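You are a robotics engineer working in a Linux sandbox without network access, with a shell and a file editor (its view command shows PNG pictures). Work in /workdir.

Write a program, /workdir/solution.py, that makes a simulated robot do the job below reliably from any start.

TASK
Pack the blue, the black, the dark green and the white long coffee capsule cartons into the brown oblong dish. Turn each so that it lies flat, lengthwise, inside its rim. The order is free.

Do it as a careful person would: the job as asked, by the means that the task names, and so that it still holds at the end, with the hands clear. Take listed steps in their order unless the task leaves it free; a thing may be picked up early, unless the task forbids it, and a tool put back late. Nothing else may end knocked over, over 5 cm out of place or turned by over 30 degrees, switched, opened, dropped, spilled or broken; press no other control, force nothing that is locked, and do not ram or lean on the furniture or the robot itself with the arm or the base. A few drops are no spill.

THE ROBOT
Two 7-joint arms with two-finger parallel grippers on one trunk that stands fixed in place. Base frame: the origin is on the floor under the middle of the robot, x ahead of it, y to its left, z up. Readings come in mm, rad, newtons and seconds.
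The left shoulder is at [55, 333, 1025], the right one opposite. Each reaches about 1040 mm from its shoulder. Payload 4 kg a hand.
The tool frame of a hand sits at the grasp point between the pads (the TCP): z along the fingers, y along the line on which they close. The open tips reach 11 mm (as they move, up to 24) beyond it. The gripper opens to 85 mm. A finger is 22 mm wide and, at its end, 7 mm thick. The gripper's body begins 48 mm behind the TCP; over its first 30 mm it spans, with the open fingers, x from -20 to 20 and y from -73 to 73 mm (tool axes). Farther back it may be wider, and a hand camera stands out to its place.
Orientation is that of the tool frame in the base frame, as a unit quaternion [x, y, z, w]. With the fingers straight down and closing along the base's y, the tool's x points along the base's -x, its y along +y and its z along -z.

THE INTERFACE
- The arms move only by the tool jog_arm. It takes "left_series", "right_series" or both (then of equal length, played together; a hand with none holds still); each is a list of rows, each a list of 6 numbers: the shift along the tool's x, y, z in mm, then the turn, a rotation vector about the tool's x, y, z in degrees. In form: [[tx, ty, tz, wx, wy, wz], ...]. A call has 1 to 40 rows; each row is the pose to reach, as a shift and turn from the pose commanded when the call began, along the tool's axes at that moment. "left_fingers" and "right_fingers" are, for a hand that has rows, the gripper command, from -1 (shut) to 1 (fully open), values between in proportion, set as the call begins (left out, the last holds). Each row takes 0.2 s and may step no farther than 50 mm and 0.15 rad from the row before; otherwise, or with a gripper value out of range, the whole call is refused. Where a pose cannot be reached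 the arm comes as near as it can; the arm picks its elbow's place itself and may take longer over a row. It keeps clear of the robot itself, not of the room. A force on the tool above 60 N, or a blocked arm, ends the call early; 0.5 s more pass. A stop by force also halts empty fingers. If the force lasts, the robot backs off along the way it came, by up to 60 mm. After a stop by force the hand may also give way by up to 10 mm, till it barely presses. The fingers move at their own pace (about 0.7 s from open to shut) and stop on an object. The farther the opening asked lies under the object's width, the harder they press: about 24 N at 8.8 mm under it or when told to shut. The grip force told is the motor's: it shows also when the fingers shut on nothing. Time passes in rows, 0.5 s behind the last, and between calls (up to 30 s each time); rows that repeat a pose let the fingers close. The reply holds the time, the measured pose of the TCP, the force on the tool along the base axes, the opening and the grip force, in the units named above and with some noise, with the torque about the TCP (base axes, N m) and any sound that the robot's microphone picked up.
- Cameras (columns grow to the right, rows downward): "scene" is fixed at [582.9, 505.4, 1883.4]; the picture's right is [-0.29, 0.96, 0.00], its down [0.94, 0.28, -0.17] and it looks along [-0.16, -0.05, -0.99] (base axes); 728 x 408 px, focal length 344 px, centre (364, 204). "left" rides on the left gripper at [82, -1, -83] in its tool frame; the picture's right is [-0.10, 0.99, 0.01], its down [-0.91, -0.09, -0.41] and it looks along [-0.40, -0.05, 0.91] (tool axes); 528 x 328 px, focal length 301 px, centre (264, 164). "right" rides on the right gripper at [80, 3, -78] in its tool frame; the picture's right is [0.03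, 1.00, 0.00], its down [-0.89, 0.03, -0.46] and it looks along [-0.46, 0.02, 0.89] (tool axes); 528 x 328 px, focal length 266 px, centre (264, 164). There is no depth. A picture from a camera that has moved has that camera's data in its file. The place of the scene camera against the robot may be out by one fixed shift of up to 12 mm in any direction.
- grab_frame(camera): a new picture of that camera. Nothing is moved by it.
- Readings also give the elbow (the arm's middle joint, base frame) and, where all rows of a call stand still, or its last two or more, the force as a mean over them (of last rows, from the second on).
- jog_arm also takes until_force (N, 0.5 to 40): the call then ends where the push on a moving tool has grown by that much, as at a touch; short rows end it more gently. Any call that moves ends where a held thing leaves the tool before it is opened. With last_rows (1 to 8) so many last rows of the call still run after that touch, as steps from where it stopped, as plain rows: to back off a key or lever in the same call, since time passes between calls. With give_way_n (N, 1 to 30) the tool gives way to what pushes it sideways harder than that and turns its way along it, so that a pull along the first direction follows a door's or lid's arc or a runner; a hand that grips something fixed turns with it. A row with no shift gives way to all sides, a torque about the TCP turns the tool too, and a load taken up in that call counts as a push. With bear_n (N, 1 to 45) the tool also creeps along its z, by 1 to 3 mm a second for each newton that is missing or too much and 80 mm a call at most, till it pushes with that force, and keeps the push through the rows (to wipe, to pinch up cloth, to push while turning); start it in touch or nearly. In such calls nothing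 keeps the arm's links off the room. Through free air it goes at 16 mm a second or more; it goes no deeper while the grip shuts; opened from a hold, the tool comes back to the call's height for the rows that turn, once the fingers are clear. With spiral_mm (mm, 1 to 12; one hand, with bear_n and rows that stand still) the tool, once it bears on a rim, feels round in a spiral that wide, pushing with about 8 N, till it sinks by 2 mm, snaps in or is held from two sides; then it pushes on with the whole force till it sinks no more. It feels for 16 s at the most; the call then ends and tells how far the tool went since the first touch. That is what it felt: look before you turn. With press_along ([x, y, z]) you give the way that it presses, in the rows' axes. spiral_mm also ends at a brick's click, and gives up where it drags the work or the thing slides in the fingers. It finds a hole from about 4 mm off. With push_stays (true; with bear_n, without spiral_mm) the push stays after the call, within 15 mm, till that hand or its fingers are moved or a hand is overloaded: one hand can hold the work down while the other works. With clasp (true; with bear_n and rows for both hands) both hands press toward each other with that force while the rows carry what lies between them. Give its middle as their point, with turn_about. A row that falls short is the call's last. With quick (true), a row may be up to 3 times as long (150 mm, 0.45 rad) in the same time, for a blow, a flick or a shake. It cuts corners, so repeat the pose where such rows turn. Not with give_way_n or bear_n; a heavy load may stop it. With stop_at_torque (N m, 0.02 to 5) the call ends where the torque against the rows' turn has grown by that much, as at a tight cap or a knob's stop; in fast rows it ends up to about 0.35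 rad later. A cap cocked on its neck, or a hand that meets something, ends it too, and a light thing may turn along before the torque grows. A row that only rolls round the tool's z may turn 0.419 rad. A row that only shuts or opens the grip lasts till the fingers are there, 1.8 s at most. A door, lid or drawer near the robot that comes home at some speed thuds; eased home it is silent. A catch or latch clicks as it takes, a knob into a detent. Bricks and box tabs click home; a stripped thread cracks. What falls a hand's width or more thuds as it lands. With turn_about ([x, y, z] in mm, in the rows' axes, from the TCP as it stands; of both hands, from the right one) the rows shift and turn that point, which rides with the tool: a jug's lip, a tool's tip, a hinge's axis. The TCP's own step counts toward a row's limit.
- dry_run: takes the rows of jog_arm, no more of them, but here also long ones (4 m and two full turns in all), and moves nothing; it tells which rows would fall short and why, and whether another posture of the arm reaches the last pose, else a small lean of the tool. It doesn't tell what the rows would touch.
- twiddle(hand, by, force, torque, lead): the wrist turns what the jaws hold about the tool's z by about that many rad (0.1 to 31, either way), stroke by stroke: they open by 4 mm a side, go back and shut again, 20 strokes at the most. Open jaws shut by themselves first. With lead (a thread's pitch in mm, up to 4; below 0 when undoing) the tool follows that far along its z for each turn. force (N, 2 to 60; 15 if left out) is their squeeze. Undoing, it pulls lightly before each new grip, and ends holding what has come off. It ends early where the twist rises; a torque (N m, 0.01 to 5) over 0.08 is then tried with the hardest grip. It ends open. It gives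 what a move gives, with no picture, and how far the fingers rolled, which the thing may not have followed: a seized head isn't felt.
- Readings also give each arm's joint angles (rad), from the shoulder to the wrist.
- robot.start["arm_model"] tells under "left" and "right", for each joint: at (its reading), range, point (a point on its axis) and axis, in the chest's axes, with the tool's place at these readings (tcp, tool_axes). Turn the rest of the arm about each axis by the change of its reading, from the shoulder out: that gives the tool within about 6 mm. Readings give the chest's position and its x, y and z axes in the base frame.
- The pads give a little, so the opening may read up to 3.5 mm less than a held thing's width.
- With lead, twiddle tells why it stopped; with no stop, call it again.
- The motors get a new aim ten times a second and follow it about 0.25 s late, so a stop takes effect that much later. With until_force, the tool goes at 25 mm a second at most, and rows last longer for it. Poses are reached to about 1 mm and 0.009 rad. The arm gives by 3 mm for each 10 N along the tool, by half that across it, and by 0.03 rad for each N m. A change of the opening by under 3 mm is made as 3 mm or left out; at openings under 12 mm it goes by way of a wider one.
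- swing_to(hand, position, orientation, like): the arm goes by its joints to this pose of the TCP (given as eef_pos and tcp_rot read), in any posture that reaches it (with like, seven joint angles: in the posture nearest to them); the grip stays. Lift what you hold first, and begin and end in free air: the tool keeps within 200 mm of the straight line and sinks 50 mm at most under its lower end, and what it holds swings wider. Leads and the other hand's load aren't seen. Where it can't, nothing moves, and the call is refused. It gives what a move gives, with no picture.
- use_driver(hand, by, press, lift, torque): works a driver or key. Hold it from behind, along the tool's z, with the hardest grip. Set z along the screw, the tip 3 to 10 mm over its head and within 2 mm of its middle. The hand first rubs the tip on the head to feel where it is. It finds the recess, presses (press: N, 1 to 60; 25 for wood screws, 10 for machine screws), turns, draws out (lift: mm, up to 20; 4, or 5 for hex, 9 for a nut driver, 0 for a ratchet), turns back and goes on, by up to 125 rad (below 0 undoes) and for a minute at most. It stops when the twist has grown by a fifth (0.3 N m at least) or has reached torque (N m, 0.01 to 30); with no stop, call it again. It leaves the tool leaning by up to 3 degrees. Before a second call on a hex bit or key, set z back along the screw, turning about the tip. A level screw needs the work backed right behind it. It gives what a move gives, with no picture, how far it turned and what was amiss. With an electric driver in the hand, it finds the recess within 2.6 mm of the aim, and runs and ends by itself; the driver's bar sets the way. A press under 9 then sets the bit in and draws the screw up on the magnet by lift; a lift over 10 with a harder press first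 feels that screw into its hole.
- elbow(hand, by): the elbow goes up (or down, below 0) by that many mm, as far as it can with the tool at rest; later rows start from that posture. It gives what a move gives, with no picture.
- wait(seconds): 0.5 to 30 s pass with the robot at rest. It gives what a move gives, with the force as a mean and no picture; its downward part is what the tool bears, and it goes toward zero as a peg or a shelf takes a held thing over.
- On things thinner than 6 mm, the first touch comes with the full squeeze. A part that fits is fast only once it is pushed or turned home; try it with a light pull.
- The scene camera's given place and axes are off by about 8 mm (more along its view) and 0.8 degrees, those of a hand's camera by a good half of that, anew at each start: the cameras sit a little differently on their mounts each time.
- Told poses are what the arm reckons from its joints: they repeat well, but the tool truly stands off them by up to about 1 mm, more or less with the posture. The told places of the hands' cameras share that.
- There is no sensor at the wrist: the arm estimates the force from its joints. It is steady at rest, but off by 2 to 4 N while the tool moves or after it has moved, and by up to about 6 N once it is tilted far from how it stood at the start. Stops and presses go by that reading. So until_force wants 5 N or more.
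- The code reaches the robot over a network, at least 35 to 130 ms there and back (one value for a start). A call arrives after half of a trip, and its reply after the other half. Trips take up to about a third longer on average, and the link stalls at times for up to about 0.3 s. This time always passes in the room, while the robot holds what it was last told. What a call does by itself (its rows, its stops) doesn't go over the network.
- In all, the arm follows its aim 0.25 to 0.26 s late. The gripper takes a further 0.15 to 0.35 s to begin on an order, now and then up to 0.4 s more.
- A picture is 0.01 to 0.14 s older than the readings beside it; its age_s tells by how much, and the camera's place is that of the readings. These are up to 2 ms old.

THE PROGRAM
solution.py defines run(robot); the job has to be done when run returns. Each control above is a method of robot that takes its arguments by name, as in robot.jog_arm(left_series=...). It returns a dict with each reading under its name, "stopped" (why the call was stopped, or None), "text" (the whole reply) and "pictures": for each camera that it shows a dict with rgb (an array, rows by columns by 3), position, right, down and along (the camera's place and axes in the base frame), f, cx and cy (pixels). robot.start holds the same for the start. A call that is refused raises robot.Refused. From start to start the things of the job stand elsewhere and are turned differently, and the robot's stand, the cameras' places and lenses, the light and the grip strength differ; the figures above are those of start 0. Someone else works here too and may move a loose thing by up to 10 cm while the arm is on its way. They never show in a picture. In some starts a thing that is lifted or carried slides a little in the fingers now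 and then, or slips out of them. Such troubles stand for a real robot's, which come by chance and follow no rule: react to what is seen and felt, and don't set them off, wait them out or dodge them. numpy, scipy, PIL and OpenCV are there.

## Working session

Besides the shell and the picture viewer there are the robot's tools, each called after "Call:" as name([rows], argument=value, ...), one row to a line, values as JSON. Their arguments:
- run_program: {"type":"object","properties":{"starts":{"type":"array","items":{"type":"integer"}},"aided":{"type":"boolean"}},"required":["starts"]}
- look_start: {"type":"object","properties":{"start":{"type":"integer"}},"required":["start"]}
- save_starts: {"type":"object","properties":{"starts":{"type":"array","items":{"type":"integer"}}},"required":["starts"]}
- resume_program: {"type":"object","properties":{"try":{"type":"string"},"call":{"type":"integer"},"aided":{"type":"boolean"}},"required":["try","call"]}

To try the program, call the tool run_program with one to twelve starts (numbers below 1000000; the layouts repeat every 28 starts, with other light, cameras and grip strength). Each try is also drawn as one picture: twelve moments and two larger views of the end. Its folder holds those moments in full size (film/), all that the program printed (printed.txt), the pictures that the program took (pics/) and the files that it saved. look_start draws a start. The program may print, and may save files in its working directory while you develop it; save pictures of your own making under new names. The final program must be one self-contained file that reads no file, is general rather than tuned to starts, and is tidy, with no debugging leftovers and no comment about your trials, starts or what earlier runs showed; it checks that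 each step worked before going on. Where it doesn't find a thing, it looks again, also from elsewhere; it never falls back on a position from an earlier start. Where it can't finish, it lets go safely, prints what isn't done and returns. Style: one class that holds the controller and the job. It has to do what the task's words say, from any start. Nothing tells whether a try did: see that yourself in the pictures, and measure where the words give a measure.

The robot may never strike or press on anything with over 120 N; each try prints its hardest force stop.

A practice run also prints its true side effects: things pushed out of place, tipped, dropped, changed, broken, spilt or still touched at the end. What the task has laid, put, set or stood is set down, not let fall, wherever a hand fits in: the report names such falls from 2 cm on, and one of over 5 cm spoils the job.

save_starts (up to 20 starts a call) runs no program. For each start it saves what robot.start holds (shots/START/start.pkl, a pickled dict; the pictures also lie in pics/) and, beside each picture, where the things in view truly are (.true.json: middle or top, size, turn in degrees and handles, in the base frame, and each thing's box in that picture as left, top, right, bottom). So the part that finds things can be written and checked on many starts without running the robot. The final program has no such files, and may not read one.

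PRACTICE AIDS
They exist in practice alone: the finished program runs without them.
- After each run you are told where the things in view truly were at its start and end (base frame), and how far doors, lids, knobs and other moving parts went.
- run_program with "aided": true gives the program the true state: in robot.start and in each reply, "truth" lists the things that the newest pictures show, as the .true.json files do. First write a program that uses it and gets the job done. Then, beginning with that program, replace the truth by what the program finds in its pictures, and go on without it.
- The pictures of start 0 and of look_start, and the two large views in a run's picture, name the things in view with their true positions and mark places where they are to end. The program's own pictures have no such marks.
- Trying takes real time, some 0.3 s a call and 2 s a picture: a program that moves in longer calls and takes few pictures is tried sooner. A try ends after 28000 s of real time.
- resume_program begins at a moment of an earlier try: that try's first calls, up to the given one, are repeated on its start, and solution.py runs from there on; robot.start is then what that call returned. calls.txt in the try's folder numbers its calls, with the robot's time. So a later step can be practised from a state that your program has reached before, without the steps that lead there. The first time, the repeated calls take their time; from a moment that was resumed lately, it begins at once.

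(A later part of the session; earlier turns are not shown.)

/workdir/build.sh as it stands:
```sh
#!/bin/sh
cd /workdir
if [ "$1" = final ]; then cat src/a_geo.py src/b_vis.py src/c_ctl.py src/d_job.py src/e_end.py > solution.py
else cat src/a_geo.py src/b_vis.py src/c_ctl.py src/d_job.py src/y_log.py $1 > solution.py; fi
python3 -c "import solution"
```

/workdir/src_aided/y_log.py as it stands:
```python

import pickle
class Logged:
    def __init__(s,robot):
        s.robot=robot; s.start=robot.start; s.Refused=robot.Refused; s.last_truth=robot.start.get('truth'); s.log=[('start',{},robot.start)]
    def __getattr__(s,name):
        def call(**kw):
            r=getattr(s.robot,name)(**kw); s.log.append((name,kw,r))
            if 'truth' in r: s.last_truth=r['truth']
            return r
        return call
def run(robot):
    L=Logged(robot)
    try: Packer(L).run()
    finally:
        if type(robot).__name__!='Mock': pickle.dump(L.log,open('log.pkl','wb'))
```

```bash
cd /workdir && cat src/c_ctl.py
```

```text
# ---------------------------------------------------------------- the robot and its job

class Packer:
    """Controls the arms and cameras and does the packing."""

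    def __init__(self, robot):
        self.robot = robot
        self.state = robot.start
        self.arms = {hand: self.measure_arm(hand) for hand in HANDS}
        self.hand = None                # the hand that is at work over the table
        self.table = TABLE_HEIGHT
        self.sizes = {kind: np.array(size) for kind, size in SIZES.items()}
        self.mounts = {}                # corrections of the cameras' told poses
        self.overview = None            # the picture that first showed the dish, until it is searched for cartons
        self.dish = None
        self.cartons = []               # all that are known, but for the one in the hand
        self.held = None                # its pose is told in the tool frame
        self.free_spots = []            # poses on the table from which cartons were taken
        self.doubts = []                # poses that a close picture did not bear out
        self.lookouts = cycle((hand, bearing) for bearing in (45, 0, 75) for hand in HANDS)
        self.setbacks = 0
        self.chance = np.random.default_rng(0)

    def variation(self):
        """A little extra cost that makes an attempt after a setback differ from the one before."""
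        return self.chance.uniform(0, 0.3 * min(self.setbacks, 5))

    # ------------------------------------------------------------ arms

    def measure_arm(self, hand):
        model = self.state["arm_model"][hand]
        joints = np.array(model["point"])
        shoulder = np.r_[joints[0, :2], joints[1, 2]]
        upper, fore, tool = np.linalg.norm(np.diff([shoulder, joints[3], joints[5], model["tcp"]], axis=0), axis=1)
        shoulder = shoulder @ np.array(self.state["chest axes"]) + self.state["chest position"]
        return SimpleNamespace(shoulder=shoulder, upper=upper, fore=fore, tool=tool)

    def tool(self, hand=None):
        return read_pose(self.state, hand or self.hand)

    def opening(self, hand=None):
        return float(np.clip(self.state[f"{hand or self.hand}_width"], 0, OPEN))

    def wrist(self, hand, pose):
        """Where the wrist is for a pose of the tool, seen from the shoulder."""
        arm = self.arms[hand]
        return pose[:3, 3] - arm.tool * pose[:3, 2] - arm.shoulder

    def twist(self, hand, pose):
        """How far the tool is turned against the arm."""
        return wrap(lean_and_yaw(pose)[1] - heading(self.wrist(hand, pose)))

    def twist_between(self, hand, one, other):
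        return abs(self.twist(hand, one) - self.twist(hand, other))

    def reaches(self, hand, pose, spare=0.0):
        """Whether the arm reaches a pose within its joints' ranges, its elbow up and over the chairs."""
        arm, wrist = self.arms[hand], self.wrist(hand, pose)
        span = np.linalg.norm(wrist)
        if not 256 + spare < span < arm.upper + arm.fore - 8 - spare:
            return False
        slope = np.degrees(np.arcsin(wrist[2] / span))
        rise, fall = (np.degrees(np.arccos((a * a + span * span - b * b) / (2 * a * span)))
                      for a, b in ((arm.upper, arm.fore), (arm.fore, arm.upper)))
        forearm = turn("z", heading(wrist)) @ turn("y", 90 - slope + fall)
        bend = forearm[:3, :3].T @ pose[:3, :3]
        return bool(slope + rise > 10 + spare / 3 and -0.4 < bend[2, 2] < 0.99
                    and abs(heading(bend[:, 2])) < 80 and abs(heading(bend[2])) < 165 - spare)

    def within_reach(self, pose):
        """The pose, shifted toward or away from the shoulder if the arm needs that."""
        wrist = self.wrist(self.hand, pose)[:2]
        radius = np.linalg.norm(wrist)
        for distance in np.arange(0, abs(radius - 450), 4.0):
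            moved = shift(*(wrist / radius * distance * np.sign(450 - radius))) @ pose
            if self.reaches(self.hand, moved):
                return moved
        return pose

    def between(self, start, goal, speed):
        """Poses 0.2 s apart along a gentle move that turns the wrist the way its range allows."""
        (lean, yaw), (goal_lean, goal_yaw) = lean_and_yaw(start), lean_and_yaw(goal)
        bearing, goal_bearing = (heading(self.wrist(self.hand, pose)) for pose in (start, goal))
        swing = wrap(goal_yaw - goal_bearing) - wrap(yaw - bearing) + wrap(goal_bearing - bearing)
        angle = abs(swing) + np.linalg.norm(goal_lean - lean)
        count = 1 + int(1.35 * max(apart(start, goal) / (0.2 * speed), angle / 8.4))
        time = np.arange(1, count + 1) / count
        return [tool_pose(start[:3, 3] + (goal - start)[:3, 3] * part,
                          lean + (goal_lean - lean) * part, yaw + swing * part)
                for part in 0.3 * time + 0.7 * time ** 2 * (3 - 2 * time)]

    def jog(self, rows, opening=None, **options):
        options[f"{self.hand}_series"] = np.asarray(rows, float).tolist()
        if opening is not None:
            options[f"{self.hand}_fingers"] = float(2 * opening / OPEN - 1)
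        self.state = self.robot.jog_arm(**options)
        if self.held and not self.holds():
            carton = self.unload()
            carton.exact = False
            raise RuntimeError(f"the {carton.colour} carton slipped from the fingers")

    def move(self, *goals, speed=220.0, opening=None, **options):
        """Lead the tool through these poses; tell whether it arrived."""
        poses = [self.tool()]
        for goal in goals:
            poses += self.between(poses[-1], goal, speed)
        for first in range(1, len(poses), 39):
            rows = poses[first - (first > 1):first + 39]
            self.jog([step_between(self.tool(), pose) for pose in rows], opening, **options)
            error = step_between(self.tool(), rows[-1])
            if self.state["stopped"] or np.linalg.norm(error[:3]) > 5 or np.linalg.norm(error[3:]) > 2:
                return False
        return True

    def set_fingers(self, opening):
        self.jog([[0] * 6], opening)

    def raised(self, pose, height):
        """The pose, raised until the hand and its load are at least that far over the table."""
        points = hand_corners(40.0)
        if self.held:
            points = np.vstack([points, body_points(self.held)])
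        return shift(z=max(0.0, self.table + height - apply(pose, points)[:, 2].min())) @ pose

    def travel(self, goal, height=CRUISE, opening=None):
        """Go up to a height over the table, across and down to the goal."""
        start = self.tool()
        first, last = (self.within_reach(self.raised(pose, height)) for pose in (start, goal))
        route = [first] if apart(start, first) > 8 else []
        across = self.between(first, last, 200.0)
        nearest = min(across, key=lambda pose: np.linalg.norm(self.wrist(self.hand, pose)[:2]))
        wrist = self.wrist(self.hand, nearest)[:2]
        if np.linalg.norm(wrist) < 270 and min(apart(nearest, first), apart(nearest, last)) > 60:
            route.append(shift(*(wrist * (330 / np.linalg.norm(wrist) - 1))) @ nearest)
        route += [last, goal] if apart(last, goal) > 8 else [goal]
        if not self.move(*route, opening=opening):
            raise RuntimeError(f"the {self.hand} hand did not arrive")

    def fly(self, goal):
        """Move between the table and the trunk, over the chairs' backs."""
        start, end = (self.within_reach(shift(z=max(0.0, OVER_CHAIRS - pose[2, 3])) @ pose)
                      for pose in (self.tool(), goal))
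        self.move(start, end, opening=OPEN)

    def park(self, hand):
        """Draw a hand back to its own side, high up."""
        self.hand = hand
        shoulder = self.arms[hand].shoulder
        twist = np.clip(self.twist(hand, self.tool()), -140, 140)
        self.fly(shift(*shoulder[:2], OVER_CHAIRS + 30) @ turn("z", 25 * np.sign(shoulder[1])) @ shift(340)
                 @ turn("z", twist) @ DOWN)
        self.hand = None

    def use(self, hand, goal):
        """Bring a hand in toward a pose over the table, after the other has left."""
        if self.hand != hand:
            self.park(HANDS[1 - HANDS.index(hand)])
            self.hand = hand
            self.fly(goal)

    def nearer_hand(self, pose):
        return min(HANDS, key=lambda hand: np.linalg.norm(self.arms[hand].shoulder - pose[:3, 3]))

    def clearance(self, points, ignore=None):
        """The least distance from these points to the table, the dish and the cartons."""
        distances = [points[:, 2] - self.table, dish_distance(local(self.dish.pose, points), self.dish.size)]
        distances += [box_distance(local(carton.pose, points), carton.size / 2)
                      for carton in self.cartons if carton is not ignore]
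        return np.min(distances)

    # ------------------------------------------------------------ cameras

    def camera(self, name, picture):
        """A picture's camera: its lens, its told pose and its corrected pose."""
        told = shift(*picture["position"])
        told[:3, :3] = Rotation.from_matrix(np.c_[picture["right"], picture["down"], picture["along"]]).as_matrix()
        return SimpleNamespace(name=name, told=told, camera=told @ self.mounts.get(name, np.eye(4)),
                               focal=picture["f"], centre=np.array([picture["cx"], picture["cy"]]) - 0.5,
                               covered=np.zeros(np.shape(picture["rgb"])[:2], np.uint8))

    def picture(self, name):
        """Take a picture and prepare it for matching, with the robot and its load masked."""
        picture = self.robot.grab_frame(camera=name)["pictures"][name]
        view = self.camera(name, picture)
        view.lab = cv2.cvtColor(np.asarray(picture["rgb"], np.float32) / 255, cv2.COLOR_RGB2Lab)
        view.lab[..., 1:] *= 1.5
        view.edges = edge_maps(view.lab, 3 if name == "scene" else 5)
        view.lines = line_segments(view.lab)
        for hand in HANDS if name == "scene" else (name,):
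            arm, tool = self.arms[hand], self.tool(hand)
            for low, high in hand_boxes(self.opening(hand))[:None if name == "scene" else 8]:
                cover(view, apply(tool, box_points(low, high)))
            if name == "scene":
                ball = box_points((-1, -1, -1), (1, 1, 1), 0.9)
                ball *= 56 / np.linalg.norm(ball, axis=1, keepdims=True)
                chain = [arm.shoulder - [0, 0, 240], arm.shoulder, np.array(self.state[f"{hand}_elbow"]),
                         arm.shoulder + self.wrist(hand, tool), tool[:3, 3] - 150 * tool[:3, 2]]
                for one, other in zip(chain, chain[1:]):
                    cover(view, np.vstack([one + ball, other + ball]))
        if self.held:
            cover(view, apply(self.tool(), body_points(self.held, 4.0, 20.0)))
        return view

    def viewpoints(self, hand, thing):
        """Tool poses from which a hand's camera sees a thing well, each with a cost."""
        view = self.camera(hand, self.robot.start["pictures"][hand])
        view.camera = np.linalg.inv(read_pose(self.robot.start, hand)) @ view.camera
        for low, high in hand_boxes(OPEN)[:8]:
            cover(view, box_points(low, high))
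        ray = view.camera[:3, 2] - 0.1 * view.camera[:3, 1]
        ray /= np.linalg.norm(ray)
        outline = OUTLINES[thing.kind]
        border = apply(thing.pose, outline.unit[outline.upper] * (thing.size / 2 + [20, 15, 0]))
        bearing = heading(thing.pose[:3, 3] - self.arms[hand].shoulder)
        found = []
        for out, aside, twist, distance in product((0, 13, 26, 39, 52), (0, -18, 18),
                                                   range(-150, 151, 30), (290, 350, 410, 480)):
            pose = turn("z", bearing) @ turn("y", -out) @ turn("x", aside) @ turn("z", twist) @ DOWN
            pose[:3, 3] = thing.pose[:3, 3] - pose[:3, :3] @ (view.camera[:3, 3] + distance * ray)
            if (pose[2, 3] < self.table + CRUISE + 25 or not self.reaches(hand, pose, 10)
                    or np.linalg.norm(self.wrist(hand, pose)[:2]) < 250
                    or np.linalg.norm((pose - thing.pose)[:2, 3]) > 200):
                continue
            hidden = 1 - lookup(view, project(view, local(pose, border)))[2].mean()
            slant = np.degrees(np.arccos(np.clip(-pose[2, :3] @ ray, -1, 1)))
            cost = 12 * hidden + distance / 120 + (slant / 28) ** 2 + (out + abs(aside)) / 80
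            found.append(SimpleNamespace(cost=cost + self.variation(), pose=pose, ray=pose[:3, :3] @ ray))
        return found

    def spread_views(self, hand, thing, next_pose):
        """Two viewpoints on a thing from different sides; to calibrate, four that turn the camera as well."""
        options = self.viewpoints(hand, thing)
        if not options:
            self.forget(thing)
            raise RuntimeError(f"the {thing.kind} is too far away to be looked at")
        costs = np.array([option.cost for option in options])
        poses = np.array([option.pose for option in options])
        twists = np.array([self.twist_between(hand, pose, next_pose) for pose in poses])
        chosen = [np.argmin(costs + twists / 80)]
        if hand in self.mounts:
            parallax = np.array([np.linalg.norm(option.ray - options[chosen[0]].ray) for option in options])
            chosen.append(np.argmin(costs + twists / 50 - 10 * np.minimum(parallax, 0.4)))
        while hand not in self.mounts and len(chosen) < 4:
            axes = np.c_[poses[:, :3, 0], 2.5 * poses[:, :3, 2]]
            chosen.append(np.argmin(costs - 4 * np.linalg.norm(axes[:, None] - axes[chosen], axis=2).min(1)))
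        route = sorted(poses[chosen], key=lambda pose: self.twist(hand, pose))
        return min(route, route[::-1], key=lambda way: self.twist_between(hand, way[0], self.tool(hand)))

    # ------------------------------------------------------------ keeping track of things

    def knows_dish(self):
        return bool(self.dish and self.dish.score)

    def forget(self, thing):
        thing.score = 0.0
        self.cartons = [carton for carton in self.cartons if carton is not thing]

    def over_dish(self, points):
        return (np.abs(local(self.dish.pose, points)[..., :2]) < self.dish.size[:2] / 2).all(-1)

    def resting(self, pose):
        """A carton's pose once it lies flat on what is under it, the dish's floor or the table."""
        return laid(pose, self.table + WALL * self.over_dish(pose[:3, 3]) + self.sizes["carton"][2] / 2)

    def is_packed(self, carton):
        """Whether a carton lies flat on the dish's floor, lengthwise and inside the rim."""
        corners, half = local(self.dish.pose, body_points(carton)), self.dish.size / 2
        return bool(carton.exact and (np.abs(corners[:, :2]) < half[:2]).all()
                    and corners[:, 2].max() < WALL - half[2] + carton.size[2] + 5
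                    and abs(carton.pose[:3, 0] @ self.dish.pose[:3, 1]) < 0.12)

    def note_dish(self, dish):
        """Take a sighting of the dish as true. What lies in it has gone along; its y points away from the robot."""
        if self.dish:
            moved = facing(dish.pose, self.dish.pose[:3, 1]) @ np.linalg.inv(self.dish.pose)
            for carton in filter(self.is_packed, self.cartons):
                carton.pose = moved @ carton.pose
        dish.pose = facing(dish.pose, dish.pose[:3, 3] - self.arms[self.nearer_hand(dish.pose)].shoulder)
        self.dish = dish

    def note_carton(self, carton, most):
        """Take a sighting of a carton as true, unless enough are known or something else is in its place."""
        if len(self.cartons) < most and self.clearance(body_points(carton, -8.0, 10.0)) > 0:
            self.cartons.append(carton)

    def cartons_on_table(self, views):
        size = self.sizes["carton"]
        poses = guesses(views, size, [(self.table, self.table)])
        found = find(views, "carton", size, poses[~self.over_dish(poses[:, :3, 3])], [self.dish], ON_LEVEL, 12)
        return [carton for carton in found if carton.score > 0.68]

    def could_rest(self, carton, ignore):
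        """Whether a carton pierces nothing and is borne up: both halves, or outside the dish at least one."""
        core = box_points(5 - carton.size / 2, carton.size / 2 - 5, 5.0)
        borne = [self.clearance(apply(shift(z=-13) @ carton.pose, core[end * core[:, 0] > 0]), ignore) < 0
                 for end in (-1, 1)]
        outside = not self.over_dish(apply(carton.pose, core)).any()
        return self.clearance(apply(carton.pose, core), ignore) > 0 and (any(borne) if outside else all(borne))

    def strayed(self, views, missed, others):
        """Sightings of a carton near the place where it is missed, however it lies or leans among the others."""
        size = self.sizes["carton"]
        rests = self.table + np.array(list(product((3, 17, 31, 44, 57, 72, 90), repeat=2)))
        poses = near(guesses(views, size, rests, rolls=(-20, 0, 20), shortest=0.4), missed.pose, 200)
        for other in others:
            poses = poses[box_distance(local(other.pose, poses[:, :3, 3]), other.size / 2) > 10]
        screens, found = [self.dish] + others, []
        for carton in find(views, "carton", size, poses, screens, ANY_WAY, 20):
            flat = self.resting(carton.pose)
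            if abs(carton.pose[2, 3] - flat[2, 3]) + abs(carton.pose[2, 0]) * size[0] / 2 < 10:
                carton = match(views, "carton", size, flat, screens, ON_LEVEL)
            if (carton.score > 0.7 and carton.colour not in [other.colour for other in others]
                    and self.could_rest(carton, missed)):
                found.append(carton)
        return found

    def survey(self, view):
        """Add what is still unknown from a picture that shows much of the table, if only roughly."""
        size = self.sizes["dish"]
        found = find([view], "dish", size, guesses([view], size, [(self.table, self.table)]), [], ON_LEVEL, 3)
        if found and found[0].score > 0.6:
            if not self.knows_dish():
                self.note_dish(found[0])
                self.overview = view
            elif view.name == "scene" and apart(found[0].pose, self.dish.pose) < 70:
                view.camera = shift(*(self.dish.pose - found[0].pose)[:2, 3]) @ view.camera
                self.mounts["scene"] = np.linalg.inv(view.told) @ view.camera
        if self.knows_dish() and self.dish.exact:
            self.overview = None
            for carton in self.cartons_on_table([view]):
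                self.note_carton(carton, len(COLOURS))

    def search(self):
        """Swing an arm elsewhere, which frees what it hid, and look around from high up."""
        hand, bearing = next(self.lookouts)
        shoulder = self.arms[hand].shoulder
        pose = (shift(*shoulder[:2], OVER_CHAIRS + 60) @ turn("z", bearing * np.sign(shoulder[1])) @ shift(480)
                @ turn("y", -45) @ DOWN)
        self.use(hand, pose)
        self.fly(pose)
        for name in ("scene", hand):
            self.survey(self.picture(name))

    def calibrate(self, views, thing):
        """Find how a camera sits on its hand; the first time, also the table's height and the dish's size."""
        size = self.sizes[thing.kind]
        rests = self.table + np.array([(-10, -10), (0, 0), (10, 10)])
        used, sightings = [], []
        for view in views:
            place, radius = (sightings[0].pose, 28) if sightings else (thing.pose, 160)
            found = find([view], thing.kind, size, near(guesses([view], size, rests), place, radius), [], ANY_LEVEL, 3)
            if found and found[0].score > 0.7:
                used.append(view)
                sightings.append(found[0])
        if len(used) < 3:
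            self.forget(thing)
            raise RuntimeError(f"the {thing.kind} is not where it was seen")
        mount, size, pose = adjust(used, sightings, self.table + size[2] / 2, 1.5 if self.mounts else 30.0)
        if min(support([view], thing.kind, size, pose[None], [])[0][0] for view in used) < 0.6:
            raise RuntimeError(f"the pictures of the {thing.kind} disagree")
        if not self.mounts:
            self.table, self.sizes[thing.kind], thing.pose = pose[2, 3] - size[2] / 2, size, pose
        self.mounts[self.hand] = mount
        for view in views:
            view.camera = view.told @ mount

    def follow_dish(self, views):
        size = self.sizes["dish"]
        poses = np.concatenate([guesses(views, size, [(self.table, self.table)]), [self.dish.pose]])
        found = find(views, "dish", size, poses, list(filter(self.is_packed, self.cartons)), ON_LEVEL[:6] + (0,), 3)
        if not found or found[0].score < 0.6:
            self.forget(self.dish)
            raise RuntimeError("the dish is not where it was seen")
        self.note_dish(found[0])

    def follow_cartons(self, views, subject):
        """Weigh what was known of the cartons against new pictures; return those that they show in full."""
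        most = len(COLOURS) - bool(self.held)
        known = self.cartons
        on_table = self.cartons_on_table(views)
        rivals = [(carton.score, carton, most) for carton in on_table]
        for carton in known:
            others = [other for other in known if other is not carton and other.exact]
            seen = match(views, "carton", self.sizes["carton"], carton.pose, [self.dish] + others, ON_LEVEL)
            packed = self.is_packed(carton)
            if packed and subject.kind != "dish":
                rivals.append((2.0, carton, most))
            elif carton is not subject and not packed and seen.in_sight < 0.7:
                rivals.append((0.75 if carton.exact else 0.6, carton, most))
            else:
                if carton.exact and seen.score > (0.5 if packed else 0.68):
                    seen.colour = carton.colour
                    rivals.append((seen.score + 0.05, seen, most))
                if not any(merit > 0.85 and apart(other.pose, carton.pose) < 25 for merit, other, _ in rivals):
                    others += [other for other in on_table if other.score > 0.85]
                    rivals += [(other.score - 0.07, other, len(known)) for other in self.strayed(views, carton, others)]
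        self.cartons = []
        for _, carton, limit in sorted(rivals, key=lambda rival: -rival[0]):
            self.note_carton(carton, limit)
        return [carton for carton in self.cartons if carton.in_sight > 0.75 and all(carton is not k for k in known)]

    def look(self, hand, thing, next_pose=None):
        """Look at a thing from several sides; return the cartons that were seen in full."""
        views = []
        for pose in self.spread_views(hand, thing, self.tool(hand) if next_pose is None else next_pose):
            self.use(hand, pose)
            self.travel(self.within_reach(self.raised(pose, CRUISE)), opening=None if self.held else OPEN)
            views.append(self.picture(hand))
        if hand not in self.mounts:
            self.calibrate(views, thing)
        if thing.kind == "dish":
            self.follow_dish(views)
        return self.follow_cartons(views, thing)

    def confirm(self, thing):
        """Whether a thing is still in its place, by a close picture; a second look from outside outweighs that."""
        screens = [other for other in [self.dish] + self.cartons if other is not thing]
        seen = match([self.picture(self.hand)], thing.kind, thing.size, thing.pose, screens, SLIGHTLY)
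        step = step_between(thing.pose, seen.pose)
        if (seen.weakest_side > 0.4 and np.hypot(*step[:2]) < 5 and abs(step[5]) < 2.5
                or any(apart(pose, thing.pose) < 4 for pose in self.doubts)):
            return True
        self.doubts.append(thing.pose)
        return False
```

```bash
cd /workdir && cat src/d_job.py; cat src/y_log.py; cat src/e_end.py
```

```text
    # ------------------------------------------------------------ planning

    def open_lane(self, ignore=None):
        """The nearest strip of the dish's floor, between cartons and walls, that takes shut fingers.

        It runs from low to high along the dish's y, which points away from the robot. Its slack tells
        how far the cartons on the low (-1) and on the high side (1) can be slid toward their wall."""
        half = self.dish.size[1] / 2 - WALL
        inside = [carton for carton in self.cartons if carton is not ignore and self.over_dish(carton.pose)]
        inside.sort(key=lambda carton: carton.pose[:3, 3] @ self.dish.pose[:3, 1])
        taken = [local(self.dish.pose, body_points(carton))[:, 1] for carton in inside]
        lows = [-half] + [across.max() for across in taken]
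        highs = [across.min() for across in taken] + [half]
        widths = [carton.size[1] for carton in inside]
        k = int(np.argmax(np.minimum(np.subtract(highs, lows), PUSH_GAP - 6)))
        return SimpleNamespace(low=lows[k], high=highs[k], is_last=len(inside) + 1 >= len(COLOURS),
                               beside={-1: inside[:k][::-1], 1: inside[k:]},
                               slack={-1: half + lows[k] - sum(widths[:k]), 1: half - highs[k] - sum(widths[k:])})

    def slots(self, carton):
        """Poses in the dish, the best first, where a carton leaves room for the fingers."""
        lane = self.open_lane(carton)
        spare = lane.high - lane.low - carton.size[1]
        if lane.is_last and spare > 2 * GAP - 5:
            gaps = [spare / 2, max(spare / 2, spare - GAP + 2)]
        elif spare >= GAP + PUSH_GAP:
            gaps = np.linspace(GAP, spare - PUSH_GAP, 2 + int((spare - GAP - PUSH_GAP) / 15))
        else:
            gaps = []
        return [self.resting(self.dish.pose @ shift(y=lane.high - gap - carton.size[1] / 2)) for gap in gaps]

    def spots(self, carton):
        """Poses on the table where a carton can be laid down to be gripped anew."""
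        room = box_points(-carton.size / 2 - [8, GAP, -15], carton.size / 2 + [8, GAP, 0], 8.0)
        return [spot for spot in self.free_spots if self.clearance(apply(spot, room), carton) > 0]

    def plan_place(self, hand, carton, grip, targets, opening, spare=0.0):
        """The cheapest (cost, tool pose) pairs that lay a carton, held by this grip, on one of the targets."""
        points = hand_points(opening + 8)
        options = [(rank / 4 + abs(roll) / 3, target @ turn("z", end) @ turn("x", roll), roll)
                   for (rank, target), end, roll in product(enumerate(targets), (0, 180), range(-16, 17, 4))]
        found = []
        for cost, target, roll in sorted(options, key=lambda option: option[0]):
            if found and cost > found[0][0] + 0.01:
                break
            pose = shift(z=carton.size[1] / 2 * np.sin(np.radians(abs(roll)))) @ target @ grip
            if (self.reaches(hand, pose, spare) and self.reaches(hand, shift(z=HOVER) @ pose, spare)
                    and self.clearance(apply(pose, points), carton) > spare / 2):
                found.append((cost, pose))
        return found

    def grips(self, hand, carton):
        """Ways to hold a carton, as (cost, tool pose in the carton's frame, opening), the best first.

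        To reach farther, the hand takes it nearer to one end, leans along it (pitch) or across it (roll)."""
        shoulder = local(carton.pose, self.arms[hand].shoulder)
        length, width, height = carton.size
        found = []
        for end, offset, pitch, roll, flip in product((1, -1), (0, 0.1, 0.2, 0.3, 0.4), (0, 10, 18, 26, 34, 42, 50),
                                                      range(0, 25, 4), (0, 180)):
            cos, sin = np.cos(np.radians([pitch, roll])), np.sin(np.radians([pitch, roll]))
            opening = width * (cos[1] + sin[1] * 0.7) + (18 if roll < 10 else 12)
            depth = tip_length(width) * cos[0] + 11 * sin[0]
            over_table = depth + ((opening / 2 + 7) * sin[1] + 4 - height / 2) / cos[1]
            deep = height / 2 + 2 - pitch / 10
            over_rim = height / 2 + max(2.0, 17 - 19 * cos[0] + 12 * sin[0]) if pitch < 40 else deep
            cost = 3 * offset + 12 * offset ** 2 + pitch / 30 + (pitch / 30) ** 2 + roll / 6 + (roll / 11) ** 3
            for rise in {max(over_table, deep), max(over_table, over_rim)}:
                grip = (turn("x", -np.sign(shoulder[1]) * roll) @ shift(end * offset * length, 0, rise)
                        @ turn("y", end * pitch) @ turn("z", flip) @ DOWN)
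                found.append((cost + rise / 100 + self.variation(), grip, opening))
        return sorted(found, key=lambda option: option[0])

    @staticmethod
    def squared(grip):
        """A grip after the pads have rolled the carton square to themselves."""
        return turn("x", -wrap(heading(grip[1:3, 1]), 180)) @ grip

    @staticmethod
    def backed_off(carton, grip, distance):
        """The pose from which the fingers slide down beside a carton to a grip."""
        way = np.cross(grip[:3, 1], [1.0, 0, 0])
        return carton.pose @ shift(*(way * np.sign(way[2]) * distance)) @ grip

    def plan_pick(self, hand, carton, targets, spare):
        """The cheapest grip by which a hand both takes a carton and lays it on one of the targets."""
        body = np.vstack([box_points(low, high, 15.0) for low, high in hand_boxes(40.0)[8:]])
        best = None
        for cost, grip, wide in self.grips(hand, carton) if targets else ():
            if best and cost > best.cost:
                break
            pose, above = carton.pose @ grip, self.backed_off(carton, grip, APPROACH)
            if not (self.reaches(hand, pose, spare) and self.reaches(hand, above, spare)):
                continue
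            opening = next((width for width in (wide, wide - 4, wide - 8)
                            if self.clearance(apply(pose, hand_points(width)), carton) > spare / 2), None)
            if opening is None or box_distance(apply(grip, body), carton.size / 2).min() < 8:
                continue
            for extra, place in self.plan_place(hand, carton, self.squared(grip), targets, carton.size[1], spare):
                best = cheapest([best, SimpleNamespace(
                    action=self.carry, cost=cost + extra + self.twist_between(hand, pose, place) / 400,
                    hand=hand, carton=carton, pose=pose, grip=grip, opening=opening, targets=targets)])
        return best

    def presser(self, hand, carton, way):
        """The most upright pose of shut fingers that presses on a carton's lid and can go a way with it."""
        lid = (carton.pose @ shift(z=carton.size[2] / 2))[:3, 3]
        for lean in range(10, 59, 3):
            pose = (shift(*lid) @ turn("z", heading(lid - self.arms[hand].shoulder)) @ turn("y", -lean) @ DOWN
                    @ shift(11, 0, -tip_length(0)))
            if all(self.reaches(hand, shift(z=-6) @ end, 4) and self.clearance(apply(end, hand_points(0.0)), carton) > 3
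                   for end in (pose, way @ pose)):
                return pose
        return None

    def plan_drag(self, hand, carton, spare):
        """The cheapest way to draw a carton to a better place, within the part of the table that things have lain on."""
        ground = np.vstack([[pose[:3, 3] for pose in self.free_spots + [carton.pose]], body_points(self.dish, -70.0),
                            *(other.pose[:3, 3] for other in self.cartons if other.exact)])
        hull = cv2.convexHull(ground[:, :2].astype(np.float32))
        home = self.arms[self.nearer_hand(self.dish.pose)].shoulder
        start, points = carton.pose, body_points(carton, -2.0, 8.0)
        plans = []
        for direction in range(0, 360, 30):
            step = DRAG * turn("z", direction)[:3, 0]
            pose = self.presser(hand, carton, shift(*step))
            if (pose is None or cv2.pointPolygonTest(hull, tuple((start[:3, 3] + step)[:2].tolist()), True) < -10
                    or min(self.clearance(points + part * step, carton) for part in (0.25, 0.5, 0.75, 1.1)) < 1):
                continue
            carton.pose = shift(*step) @ start
            then = self.plan_pick(hand, carton, self.slots(carton), spare)
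            cost = then.cost if then else 20 + np.linalg.norm(carton.pose[:3, 3] - home) / 50
            carton.pose = start
            plans.append(SimpleNamespace(action=self.drag, cost=cost + 5, hand=hand, carton=carton, pose=pose, step=step))
        return cheapest(plans)

    def plan(self, hand, carton, spare):
        """How a hand gets a carton into the dish or, where that is awkward, to a better place on the table."""
        best = self.plan_pick(hand, carton, self.slots(carton), spare)
        if not best or best.cost > 9:
            elsewhere = [spot for spot in self.spots(carton) if apart(spot, carton.pose) > 40]
            aside = self.plan_pick(hand, carton, elsewhere, spare)
            if aside:
                aside.cost += 10
            best = cheapest([best, aside, self.lies_on_table(carton) and self.plan_drag(hand, carton, spare)])
        if best and hand != self.hand:
            best.cost += 5
        return best

    def lies_on_table(self, carton):
        return carton.pose[2, 3] < self.table + carton.size[2] / 2 + 3

    def pusher(self, across, yaw, clear_of_cartons):
        """The most upright pose of shut fingers at a place across the dish, low enough to push."""
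        points = hand_points(0.0)
        for pitch, roll in sorted(product(range(-42, 43, 6), range(-30, 31, 5)), key=lambda lean: np.hypot(*lean)):
            height = WALL - self.dish.size[2] / 2 + 24 + abs(pitch) / 8
            pose = (self.dish.pose @ shift(0, across, height) @ turn("x", roll) @ turn("y", pitch)
                    @ turn("z", yaw) @ DOWN @ shift(z=-12))
            if self.reaches(self.hand, pose) and self.reaches(self.hand, shift(z=50) @ pose):
                placed = apply(pose, points)
                if (self.clearance(placed) if clear_of_cartons
                        else dish_distance(local(self.dish.pose, placed), self.dish.size).min()) > 1.5:
                    return pose
        return None

    def plan_push(self, start, end):
        """Poses of the tool at both ends of a push across the dish."""
        options = [(self.pusher(start, yaw, True), self.pusher(end, yaw, False)) for yaw in (0, 90, 180, 270)]
        return min((poses for poses in options if poses[0] is not None and poses[1] is not None), default=None,
                   key=lambda poses: self.twist_between(self.hand, poses[0], self.tool()) + 2000 * poses[0][2, 2])

    # ------------------------------------------------------------ handling

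    def holds(self):
        """Whether something of a carton's width is squeezed between the fingers."""
        width = self.sizes["carton"][1]
        return width - 5.5 < self.opening() < 1.35 * width and self.state[f"{self.hand}_grasp_force"] > 4

    def unload(self):
        """Note that the held carton now lies under the hand."""
        carton, self.held = self.held, None
        carton.pose = self.resting(self.tool() @ carton.pose)
        self.cartons.append(carton)
        self.dish.exact = False
        return carton

    def pick(self, plan):
        carton = plan.carton
        above = self.backed_off(carton, plan.grip, APPROACH)
        self.travel(above, opening=plan.opening)
        try:
            if not self.confirm(carton):
                raise RuntimeError(f"the {carton.colour} carton has moved")
            if not self.move(plan.pose, until_force=8):
                raise RuntimeError("the fingers met something on their way down")
            if not self.confirm(carton):
                raise RuntimeError(f"the {carton.colour} carton has moved")
            self.set_fingers(self.sizes["carton"][1] - SQUEEZE)
            if not self.holds():
                self.set_fingers(plan.opening)
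                raise RuntimeError(f"the fingers missed the {carton.colour} carton")
            if self.lies_on_table(carton) and plan.cost < 9:
                self.free_spots.insert(0, carton.pose)
            self.forget(carton)
            carton.pose = np.linalg.inv(self.squared(np.linalg.inv(carton.pose) @ self.tool()))
            carton.taken_at = plan.pose
            self.held = carton
        finally:
            self.move(above, speed=100.0)

    def release(self):
        """Open the fingers just enough and draw them up off the carton."""
        self.unload()
        self.set_fingers(self.opening() + 8)
        self.move(shift(z=APPROACH) @ self.tool(), speed=100.0)

    def lay(self, targets):
        """Set the held carton down on one of the targets, feeling for the floor; tell whether that worked."""
        options = self.plan_place(self.hand, self.held, np.linalg.inv(self.held.pose), targets, self.opening())
        if not options:
            return False
        pose = min(options, key=lambda option: self.twist_between(self.hand, option[1], self.tool()))[1]
        self.travel(shift(z=HOVER) @ pose, height=CARRY)
        if self.over_dish(targets[0][:3, 3]) and not self.confirm(self.dish):
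            return False
        self.move(shift(z=-6) @ pose, until_force=6)
        if self.tool()[2, 3] > pose[2, 3] + 17:
            self.move(shift(z=HOVER) @ pose, speed=100.0)
            return False
        self.release()
        return True

    def carry(self, plan):
        self.pick(plan)
        if self.lay(plan.targets):
            return
        self.look(self.hand, self.dish)
        if not self.lay(self.slots(self.held)):
            raise RuntimeError(f"the {self.held.colour} carton could not be laid in")

    def put_back(self):
        """Lay the held carton on a free spot of the table or, failing that, where it was taken."""
        if not self.lay(self.spots(self.held)):
            self.travel(shift(z=HOVER) @ self.held.taken_at, height=CARRY)
            self.move(shift(z=-6) @ self.held.taken_at, until_force=6)
            self.release()

    def drag(self, plan):
        """Draw a carton over the table by a light push on its lid."""
        self.travel(shift(z=30) @ plan.pose, opening=0.0)
        self.move(shift(z=-6) @ plan.pose, until_force=6)
        on_lid = apart(self.tool(), plan.pose) < 8
        if on_lid:
            self.move(shift(*plan.step[:2], -3) @ self.tool(), speed=40.0)
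        self.move(shift(z=40) @ self.tool(), speed=100.0)
        if not on_lid:
            raise RuntimeError("the fingers met something on their way down")
        plan.carton.pose, plan.carton.exact = shift(*plan.step) @ plan.carton.pose, False

    def make_room(self):
        """Slide the cartons in the dish together against a long wall, with shut fingers."""
        lane = self.open_lane()
        side = max(lane.slack, key=lane.slack.get)
        face = lane.high if side > 0 else lane.low
        start = face - side * min(FINGER + 6, (lane.high - lane.low) / 2)
        for stroke in np.arange(lane.slack[side] - 3, 4, -8.0):
            poses = self.plan_push(start, face + side * (stroke - FINGER + 1))
            if poses:
                break
        else:
            raise RuntimeError("no room can be made in the dish")
        self.travel(shift(z=50) @ poses[0], opening=0.0)
        if not self.confirm(self.dish):
            raise RuntimeError("the dish has moved")
        if not self.move(poses[0], until_force=7):
            self.move(shift(z=50) @ poses[0], speed=100.0)
            raise RuntimeError("the fingers met something on their way down")
        self.move(poses[1], until_force=9)
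        front = side * face + stroke - apart(self.tool(), poses[1])
        for carton in lane.beside[side]:
            along, across, _ = local(self.dish.pose, carton.pose[:3, 3])
            if front + carton.size[1] / 2 > side * across:
                carton.pose = self.resting(self.dish.pose @ shift(along, side * (front + carton.size[1] / 2)))
            front += carton.size[1]
        self.dish.exact = False
        back = shift(*(-side * 4 * self.dish.pose[:3, 1])) @ self.tool()
        self.move(back, shift(z=50) @ back, speed=100.0)

    # ------------------------------------------------------------ the job

    def loose(self):
        """The cartons to be packed next: one that lies on or in something goes before all others."""
        cartons = [carton for carton in self.cartons if not self.is_packed(carton)]
        if all(map(self.lies_on_table, cartons)):
            return cartons
        return [max(cartons, key=lambda carton: carton.pose[2, 3])]

    def fetch(self, cartons):
        """Choose the handiest carton, take a close look at it and move it."""
        plan = cheapest(self.plan(hand, carton, 4) for carton in cartons for hand in HANDS)
        sought = plan.carton if plan else cartons[self.setbacks % len(cartons)]
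        hand = plan.hand if plan else self.nearer_hand(sought.pose)
        seen = self.look(hand, sought, plan.pose if plan else None)
        due = [carton for carton in self.loose() if any(carton is other for other in seen)]
        carton = min(due, key=lambda carton: apart(carton.pose, sought.pose), default=None)
        if not carton or apart(carton.pose, sought.pose) > 130:
            raise RuntimeError("a carton is not where it was seen")
        plan = self.plan(hand, carton, 4) or self.plan(hand, carton, 0)
        if not plan:
            raise RuntimeError(f"the fingers can't get at the {carton.colour} carton")
        plan.action(plan)

    def find_missing(self):
        """Look for the things that aren't known: by the scene camera and, with nothing else to do, from elsewhere."""
        idle = not self.loose()
        if not (idle and self.setbacks):
            self.survey(self.overview if self.overview and self.knows_dish() else self.picture("scene"))
        if not self.knows_dish() or self.dish.exact and not self.loose():
            self.search()

    def step(self):
        """Do what is due next; tell whether all cartons were seen to be packed."""
        if self.held:
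            self.put_back()
        if not self.knows_dish():
            self.find_missing()
            if not self.knows_dish():
                raise RuntimeError("the dish is not to be seen")
        main = self.nearer_hand(self.dish.pose)
        if not self.dish.exact:
            at_hand = self.hand in self.mounts and self.viewpoints(self.hand, self.dish)
            self.look(self.hand if at_hand else main, self.dish)
        if len(self.cartons) < len(COLOURS):
            self.find_missing()
        cartons = self.loose()
        if not cartons and len(self.cartons) < len(COLOURS):
            self.cartons.append(SimpleNamespace(kind="carton", colour="missing", size=self.sizes["carton"],
                                                pose=self.resting(self.dish.pose), exact=False))
            raise RuntimeError("a carton is not to be seen on the table; it may lie in the dish")
        if not cartons:
            return True
        if self.slots(cartons[0]) or not self.lies_on_table(cartons[0]):
            self.fetch(cartons)
        elif self.hand != main:
            self.look(main, self.dish)
        else:
            self.make_room()
        return False

    def finish(self):
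        """Set down what is still held, draw the hand back and tell how things stand."""
        with suppress(RuntimeError, self.robot.Refused):
            if self.held:
                self.move(shift(z=self.table - self.tool()[2, 3]) @ self.tool(), until_force=6)
                self.release()
            if self.hand:
                self.park(self.hand)
        packed = [carton.colour for carton in self.cartons if self.is_packed(carton)]
        if len(packed) == len(COLOURS):
            print("Done: all four cartons lie flat and lengthwise in the dish.")
        else:
            print("Not done. Cartons not packed:", ", ".join(colour for colour in COLOURS if colour not in packed))

    def run(self):
        for _ in range(MOST_STEPS):
            try:
                if self.step():
                    break
            except (RuntimeError, self.robot.Refused) as trouble:
                print(f"Setback: {trouble}.")
                self.setbacks += 1
                if self.setbacks >= MOST_SETBACKS:
                    break
                if self.dish:
                    self.dish.exact = False
        self.finish()


import pickle, time as _time, traceback
class Logged:
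    def __init__(s,robot):
        s.robot=robot; s.start=robot.start; s.Refused=robot.Refused; s.truth=robot.start.get('truth'); s.log=[('start',{},robot.start)]
    def __getattr__(s,name):
        def call(**kw):
            r=getattr(s.robot,name)(**kw); s.log.append((name,kw,r))
            if 'truth' in r and name=='grab_frame': s.truth=r['truth']
            return r
        return call
def f0(a): return '['+' '.join('%.0f'%x for x in a)+']'
class Debug(Packer):
    out=None
    def say(s,*a): print('%6.1f #%d'%(s.state['time'],len(s.robot.log)-1),*a,file=s.out,flush=True)
    def desc(s,c):
        o='%s%s%s y%.0f'%((c.colour or '-')[:3],'' if c.exact else '~',f0(c.pose[:3,3]),heading(c.pose[:3,0]))
        if c.pose[2,2]<.999: o+=' t%.0f'%np.degrees(np.arccos(c.pose[2,2]))
        o+=' s%.2f'%getattr(c,'score',0)
        tr=[np.add(x['top'],[0,0,21.5]) if c.kind=='dish' else x['centre'] for x in s.robot.truth or [] if ('top' in x if c.kind=='dish' else 'coffee' in x['name'])]
        if tr: o+=' e'+f0(min((local(c.pose,np.array(x)) for x in tr),key=np.linalg.norm))
        return o+('P' if c.kind=='carton' and s.is_packed(c) else '')
    def world(s): return ' | '.join(s.desc(c) for c in [s.dish]+s.cartons if c)
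    def look(s,hand,thing,next_pose=None):
        r=super().look(hand,thing,next_pose); s.say('look',hand,thing.kind,s.world()); return r
    def survey(s,view):
        super().survey(view); s.say('survey',view.name,s.world())
    def strayed(s,views,missed,others):
        r=super().strayed(views,missed,others); s.say('  strayed',s.desc(missed),'->',' | '.join(s.desc(c) for c in r[:3])); return r
    def confirm(s,thing):
        r=super().confirm(thing)
        if not r: s.say('  UNCONFIRMED',s.desc(thing))
        return r
    def carry(s,p):
        s.say('carry',p.hand,s.desc(p.carton),'cost %.1f'%p.cost,f0(p.grip[:3,3]),f0(lean_and_yaw(p.grip)[0]),'open %.0f'%p.opening,'' if s.over_dish(p.targets[0][:3,3]) else 'ASIDE'); super().carry(p)
    def drag(s,p):
        s.say('DRAG',s.desc(p.carton),f0(p.step),'cost %.1f'%p.cost); super().drag(p)
    def make_room(s):
        l=s.open_lane(); s.say('push',f0([l.low,l.high])); super().make_room()
    def release(s):
        P=s.tool()@s.held.pose; s.say('release dz %.1f open %.1f F %.0f'%((P-s.resting(P))[2,3],s.opening(),s.state[s.hand+'_grasp_force']),'' if s.state['stopped'] else 'NOSTOP'); super().release()
    def step(s):
        try: return super().step()
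        except Exception as e:
            s.say('SETBACK',e,'/',(s.state['stopped'] or '')[:70],[l[:150] for l in s.state['text'].split('\n') if 'reach' in l or 'heard' in l]); raise
    def finish(s):
        super().finish(); s.say('END',s.world(),'cpu %.0f'%_time.process_time())
def run(robot):
    L=Logged(robot); Debug.out=open('debug.txt','w')
    try: Debug(L).run()
    finally: pickle.dump(L.log,open('log.pkl','wb'))


def run(robot):
    Packer(robot).run()
```

```bash
cd /workdir && sed -i 's/inside = \[carton for carton in self.cartons if carton is not ignore and self.over_dish(carton.pose)\]/inside = [carton for carton in self.cartons if carton is not ignore and self.over_dish(carton.pose[:3, 3])]/' src/d_job.py && grep -n "over_dish" src/*.py && ./build.sh && cat rp.py t5.py
```

```text
src/c_ctl.py:260:    def over_dish(self, points):
src/c_ctl.py:265:        return laid(pose, self.table + WALL * self.over_dish(pose[:3, 3]) + self.sizes["carton"][2] / 2)
src/c_ctl.py:291:        found = find(views, "carton", size, poses[~self.over_dish(poses[:, :3, 3])], [self.dish], ON_LEVEL, 12)
src/c_ctl.py:299:        outside = not self.over_dish(apply(carton.pose, core)).any()
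src/d_job.py:9:        inside = [carton for carton in self.cartons if carton is not ignore and self.over_dish(carton.pose[:3, 3])]
src/d_job.py:225:        if self.over_dish(targets[0][:3, 3]) and not self.confirm(self.dish):
src/y_log.py:36:        s.say('carry',p.hand,s.desc(p.carton),'cost %.1f'%p.cost,f0(p.grip[:3,3]),f0(lean_and_yaw(p.grip)[0]),'open %.0f'%p.opening,'' if s.over_dish(p.targets[0][:3,3]) else 'ASIDE'); super().carry(p)
import pickle,sys,time,os,glob
from mont import mont
exec(''.join(open('src/'+f).read() for f in ('a_geo.py','b_vis.py','c_ctl.py','d_job.py')))
class Replay:
        s.L=pickle.load(open(path+'/log.pkl','rb')); s.start=s.L[0][2]
        s.pics=[i for i,(n,kw,r) in enumerate(s.L) if n=='grab_frame']
    def grab_frame(s,camera): return s.L[s.i][2]
    def view(s,P,i):
        s.i=i; P.state=[r for n,kw,r in s.L[:i] if 'left_eef_pos' in r][-1]
        name=s.L[i][1]['camera']
        if name!='scene': P.hand=name
        return P.picture(name)
    def truth(s,i):
        tr=s.L[i][2]['truth']; D=None if i==0 else s.truth(0)[0]; C=[]
        for x in tr:
            if 'top' in x: D=shift(*x['top'])@shift(z=21.5)@turn('z',x['yaw']+90)
            elif 'coffee' in x['name']: C.append(shift(*x['centre'])@turn('z',x['yaw']+90))
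        return D,C
    def image(s,i): return np.ascontiguousarray(list(s.L[i][2]['pictures'].values())[0]['rgb'][...,::-1])
def draw(im,v,kind,size,pose,col,sc=1,screens=[]):
    px,al,w,ins=outline_in(v,kind,size,pose[None],screens)
    for p in px[0][(w[0]>0)&ins[0]]: cv2.circle(im,tuple(np.rint((p+.5)*sc-.5).astype(int).clip(-9999,9999).tolist()),1,col,-1)
def perr(T,P):
    e=step_between(T,P); return np.r_[local(T,P[:3,3]),wrap(heading(P[:3,0])-heading(T[:3,0]),180)]
RUNS=sorted(glob.glob('runs/005_start*'),key=lambda p:int(p.split('start')[1]))
np.set_printoptions(precision=1,suppress=True,linewidth=200)
# scene survey on the saved starts
from rp import *
import json
class S:
    def __init__(s,k): s.start=pickle.load(open(f'shots/{k}/start.pkl','rb'))
    def grab_frame(s,camera): return s.start
for k in sorted(map(int,os.listdir('shots'))):
    P=Packer(S(k)); t=json.load(open(f'shots/{k}/pics/000_scene.true.json'))['things']; t0=time.time()
    v=P.picture('scene'); size=P.sizes['dish']
    x=[x for x in t if 'top' in x][0]; D=shift(*x['top'])@shift(z=21.5)@turn('z',x['yaw']+90)
    f=find([v],'dish',size,guesses([v],size,[(760,760)]),[],ON_LEVEL,3)
    o='%2d '%k+' '.join('%.2f(%3d)'%(d.score,apart(d.pose,D)) for d in f)+' |'
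    P.table=D[2,3]-27.5; P.dish=SimpleNamespace(kind='dish',size=size,pose=D,score=1,exact=True); P.survey(v)
    tr=[np.array(x['centre']) for x in t if 'coffee' in x['name']]
    for c in P.cartons: o+=' %.2f(%2d)%s'%(c.score,min(np.linalg.norm(x-c.pose[:3,3]) for x in tr),c.colour[:3])
    print(o,'' if len({c.colour for c in P.cartons})==4 else '<<<','%.1fs'%(time.time()-t0))
```

Call:
run_program(starts=[20,5], aided=true)

```text
start 20: the program ran to its end; ended at 626 s after 310 calls; force stops 0; side effects: none; picture: runs/009_start20/film.png
truly, at the start (base frame, mm): coffee capsule box middle [214.0, 1002.0, 774.0], turned -97.0 degrees; gratin dish top [692.0, 802.0, 762.0], turned -45.0 degrees; coffee capsule box middle [437.0, 945.0, 774.0], turned 126.0 degrees; coffee capsule box middle [792.0, 392.0, 774.0], turned 125.0 degrees; coffee capsule box middle [961.0, 656.0, 774.0], turned -12.0 degrees
truly, at the end (base frame, mm): coffee capsule box middle [703.0, 794.0, 780.0], turned 135.0 degrees; gratin dish top [692.0, 802.0, 762.0], turned -45.0 degrees; coffee capsule box middle [728.0, 768.0, 780.0], turned 135.0 degrees; coffee capsule box middle [753.0, 742.0, 780.0], turned 135.0 degrees; coffee capsule box middle [961.0, 656.0, 774.0], turned -12.0 degrees
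Setback: the fingers can't get at the white carton.
Setback: the fingers can't get at the white carton.
Setback: the fingers can't get at the white carton.
Setback: the fingers can't get at the white carton.
Setback: the fingers can't get at the white carton.
Setback: the fingers can't get at the white carton.
Setback: the fingers can't get at the white carton.
Setback: the fingers can't get at the white carton.
Setback: the fingers can't get at the white carton.
Setback: the fingers can't get at the white carton.
Setback: the fingers can't get at the white carton.
Setback: the fingers can't get at the white carton.
Setback: the fingers can't get at the white carton.
Setback: the fingers can't get at the white carton.
Setback: the fingers can't get at the white carton.
Setback: the fingers can't get at the white carton.
Setback: the fingers can't get at the white carton.
Setback: the fingers can't get at the white carton.
Setback: the fingers can't get at the white carton.
Setback: the fingers can't get at the white carton.
Not done. Cartons not packed: white

start 5: the program ran to its end; ended at 304 s after 136 calls; force stops 0; side effects: none; picture: runs/009_start5/film.png
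truly, at the start (base frame, mm): coffee capsule box middle [988.0, -210.0, 786.0], turned 44.0 degrees; gratin dish top [850.0, 135.0, 774.0], turned -84.0 degrees; coffee capsule box middle [894.0, 415.0, 786.0], turned 1.0 degrees; coffee capsule box middle [792.0, -273.0, 786.0], turned 26.0 degrees; coffee capsule box middle [791.0, 431.0, 786.0], turned 161.0 degrees
truly, at the end (base frame, mm): coffee capsule box middle [847.0, 187.0, 792.0], turned 95.0 degrees; gratin dish top [850.0, 134.0, 774.0], turned -84.0 degrees; coffee capsule box middle [855.0, 120.0, 792.0], turned 96.0 degrees; coffee capsule box middle [857.0, 85.0, 792.0], turned 96.0 degrees; coffee capsule box middle [860.0, 49.0, 792.0], turned 96.0 degrees
Done: all four cartons lie flat and lengthwise in the dish.
```

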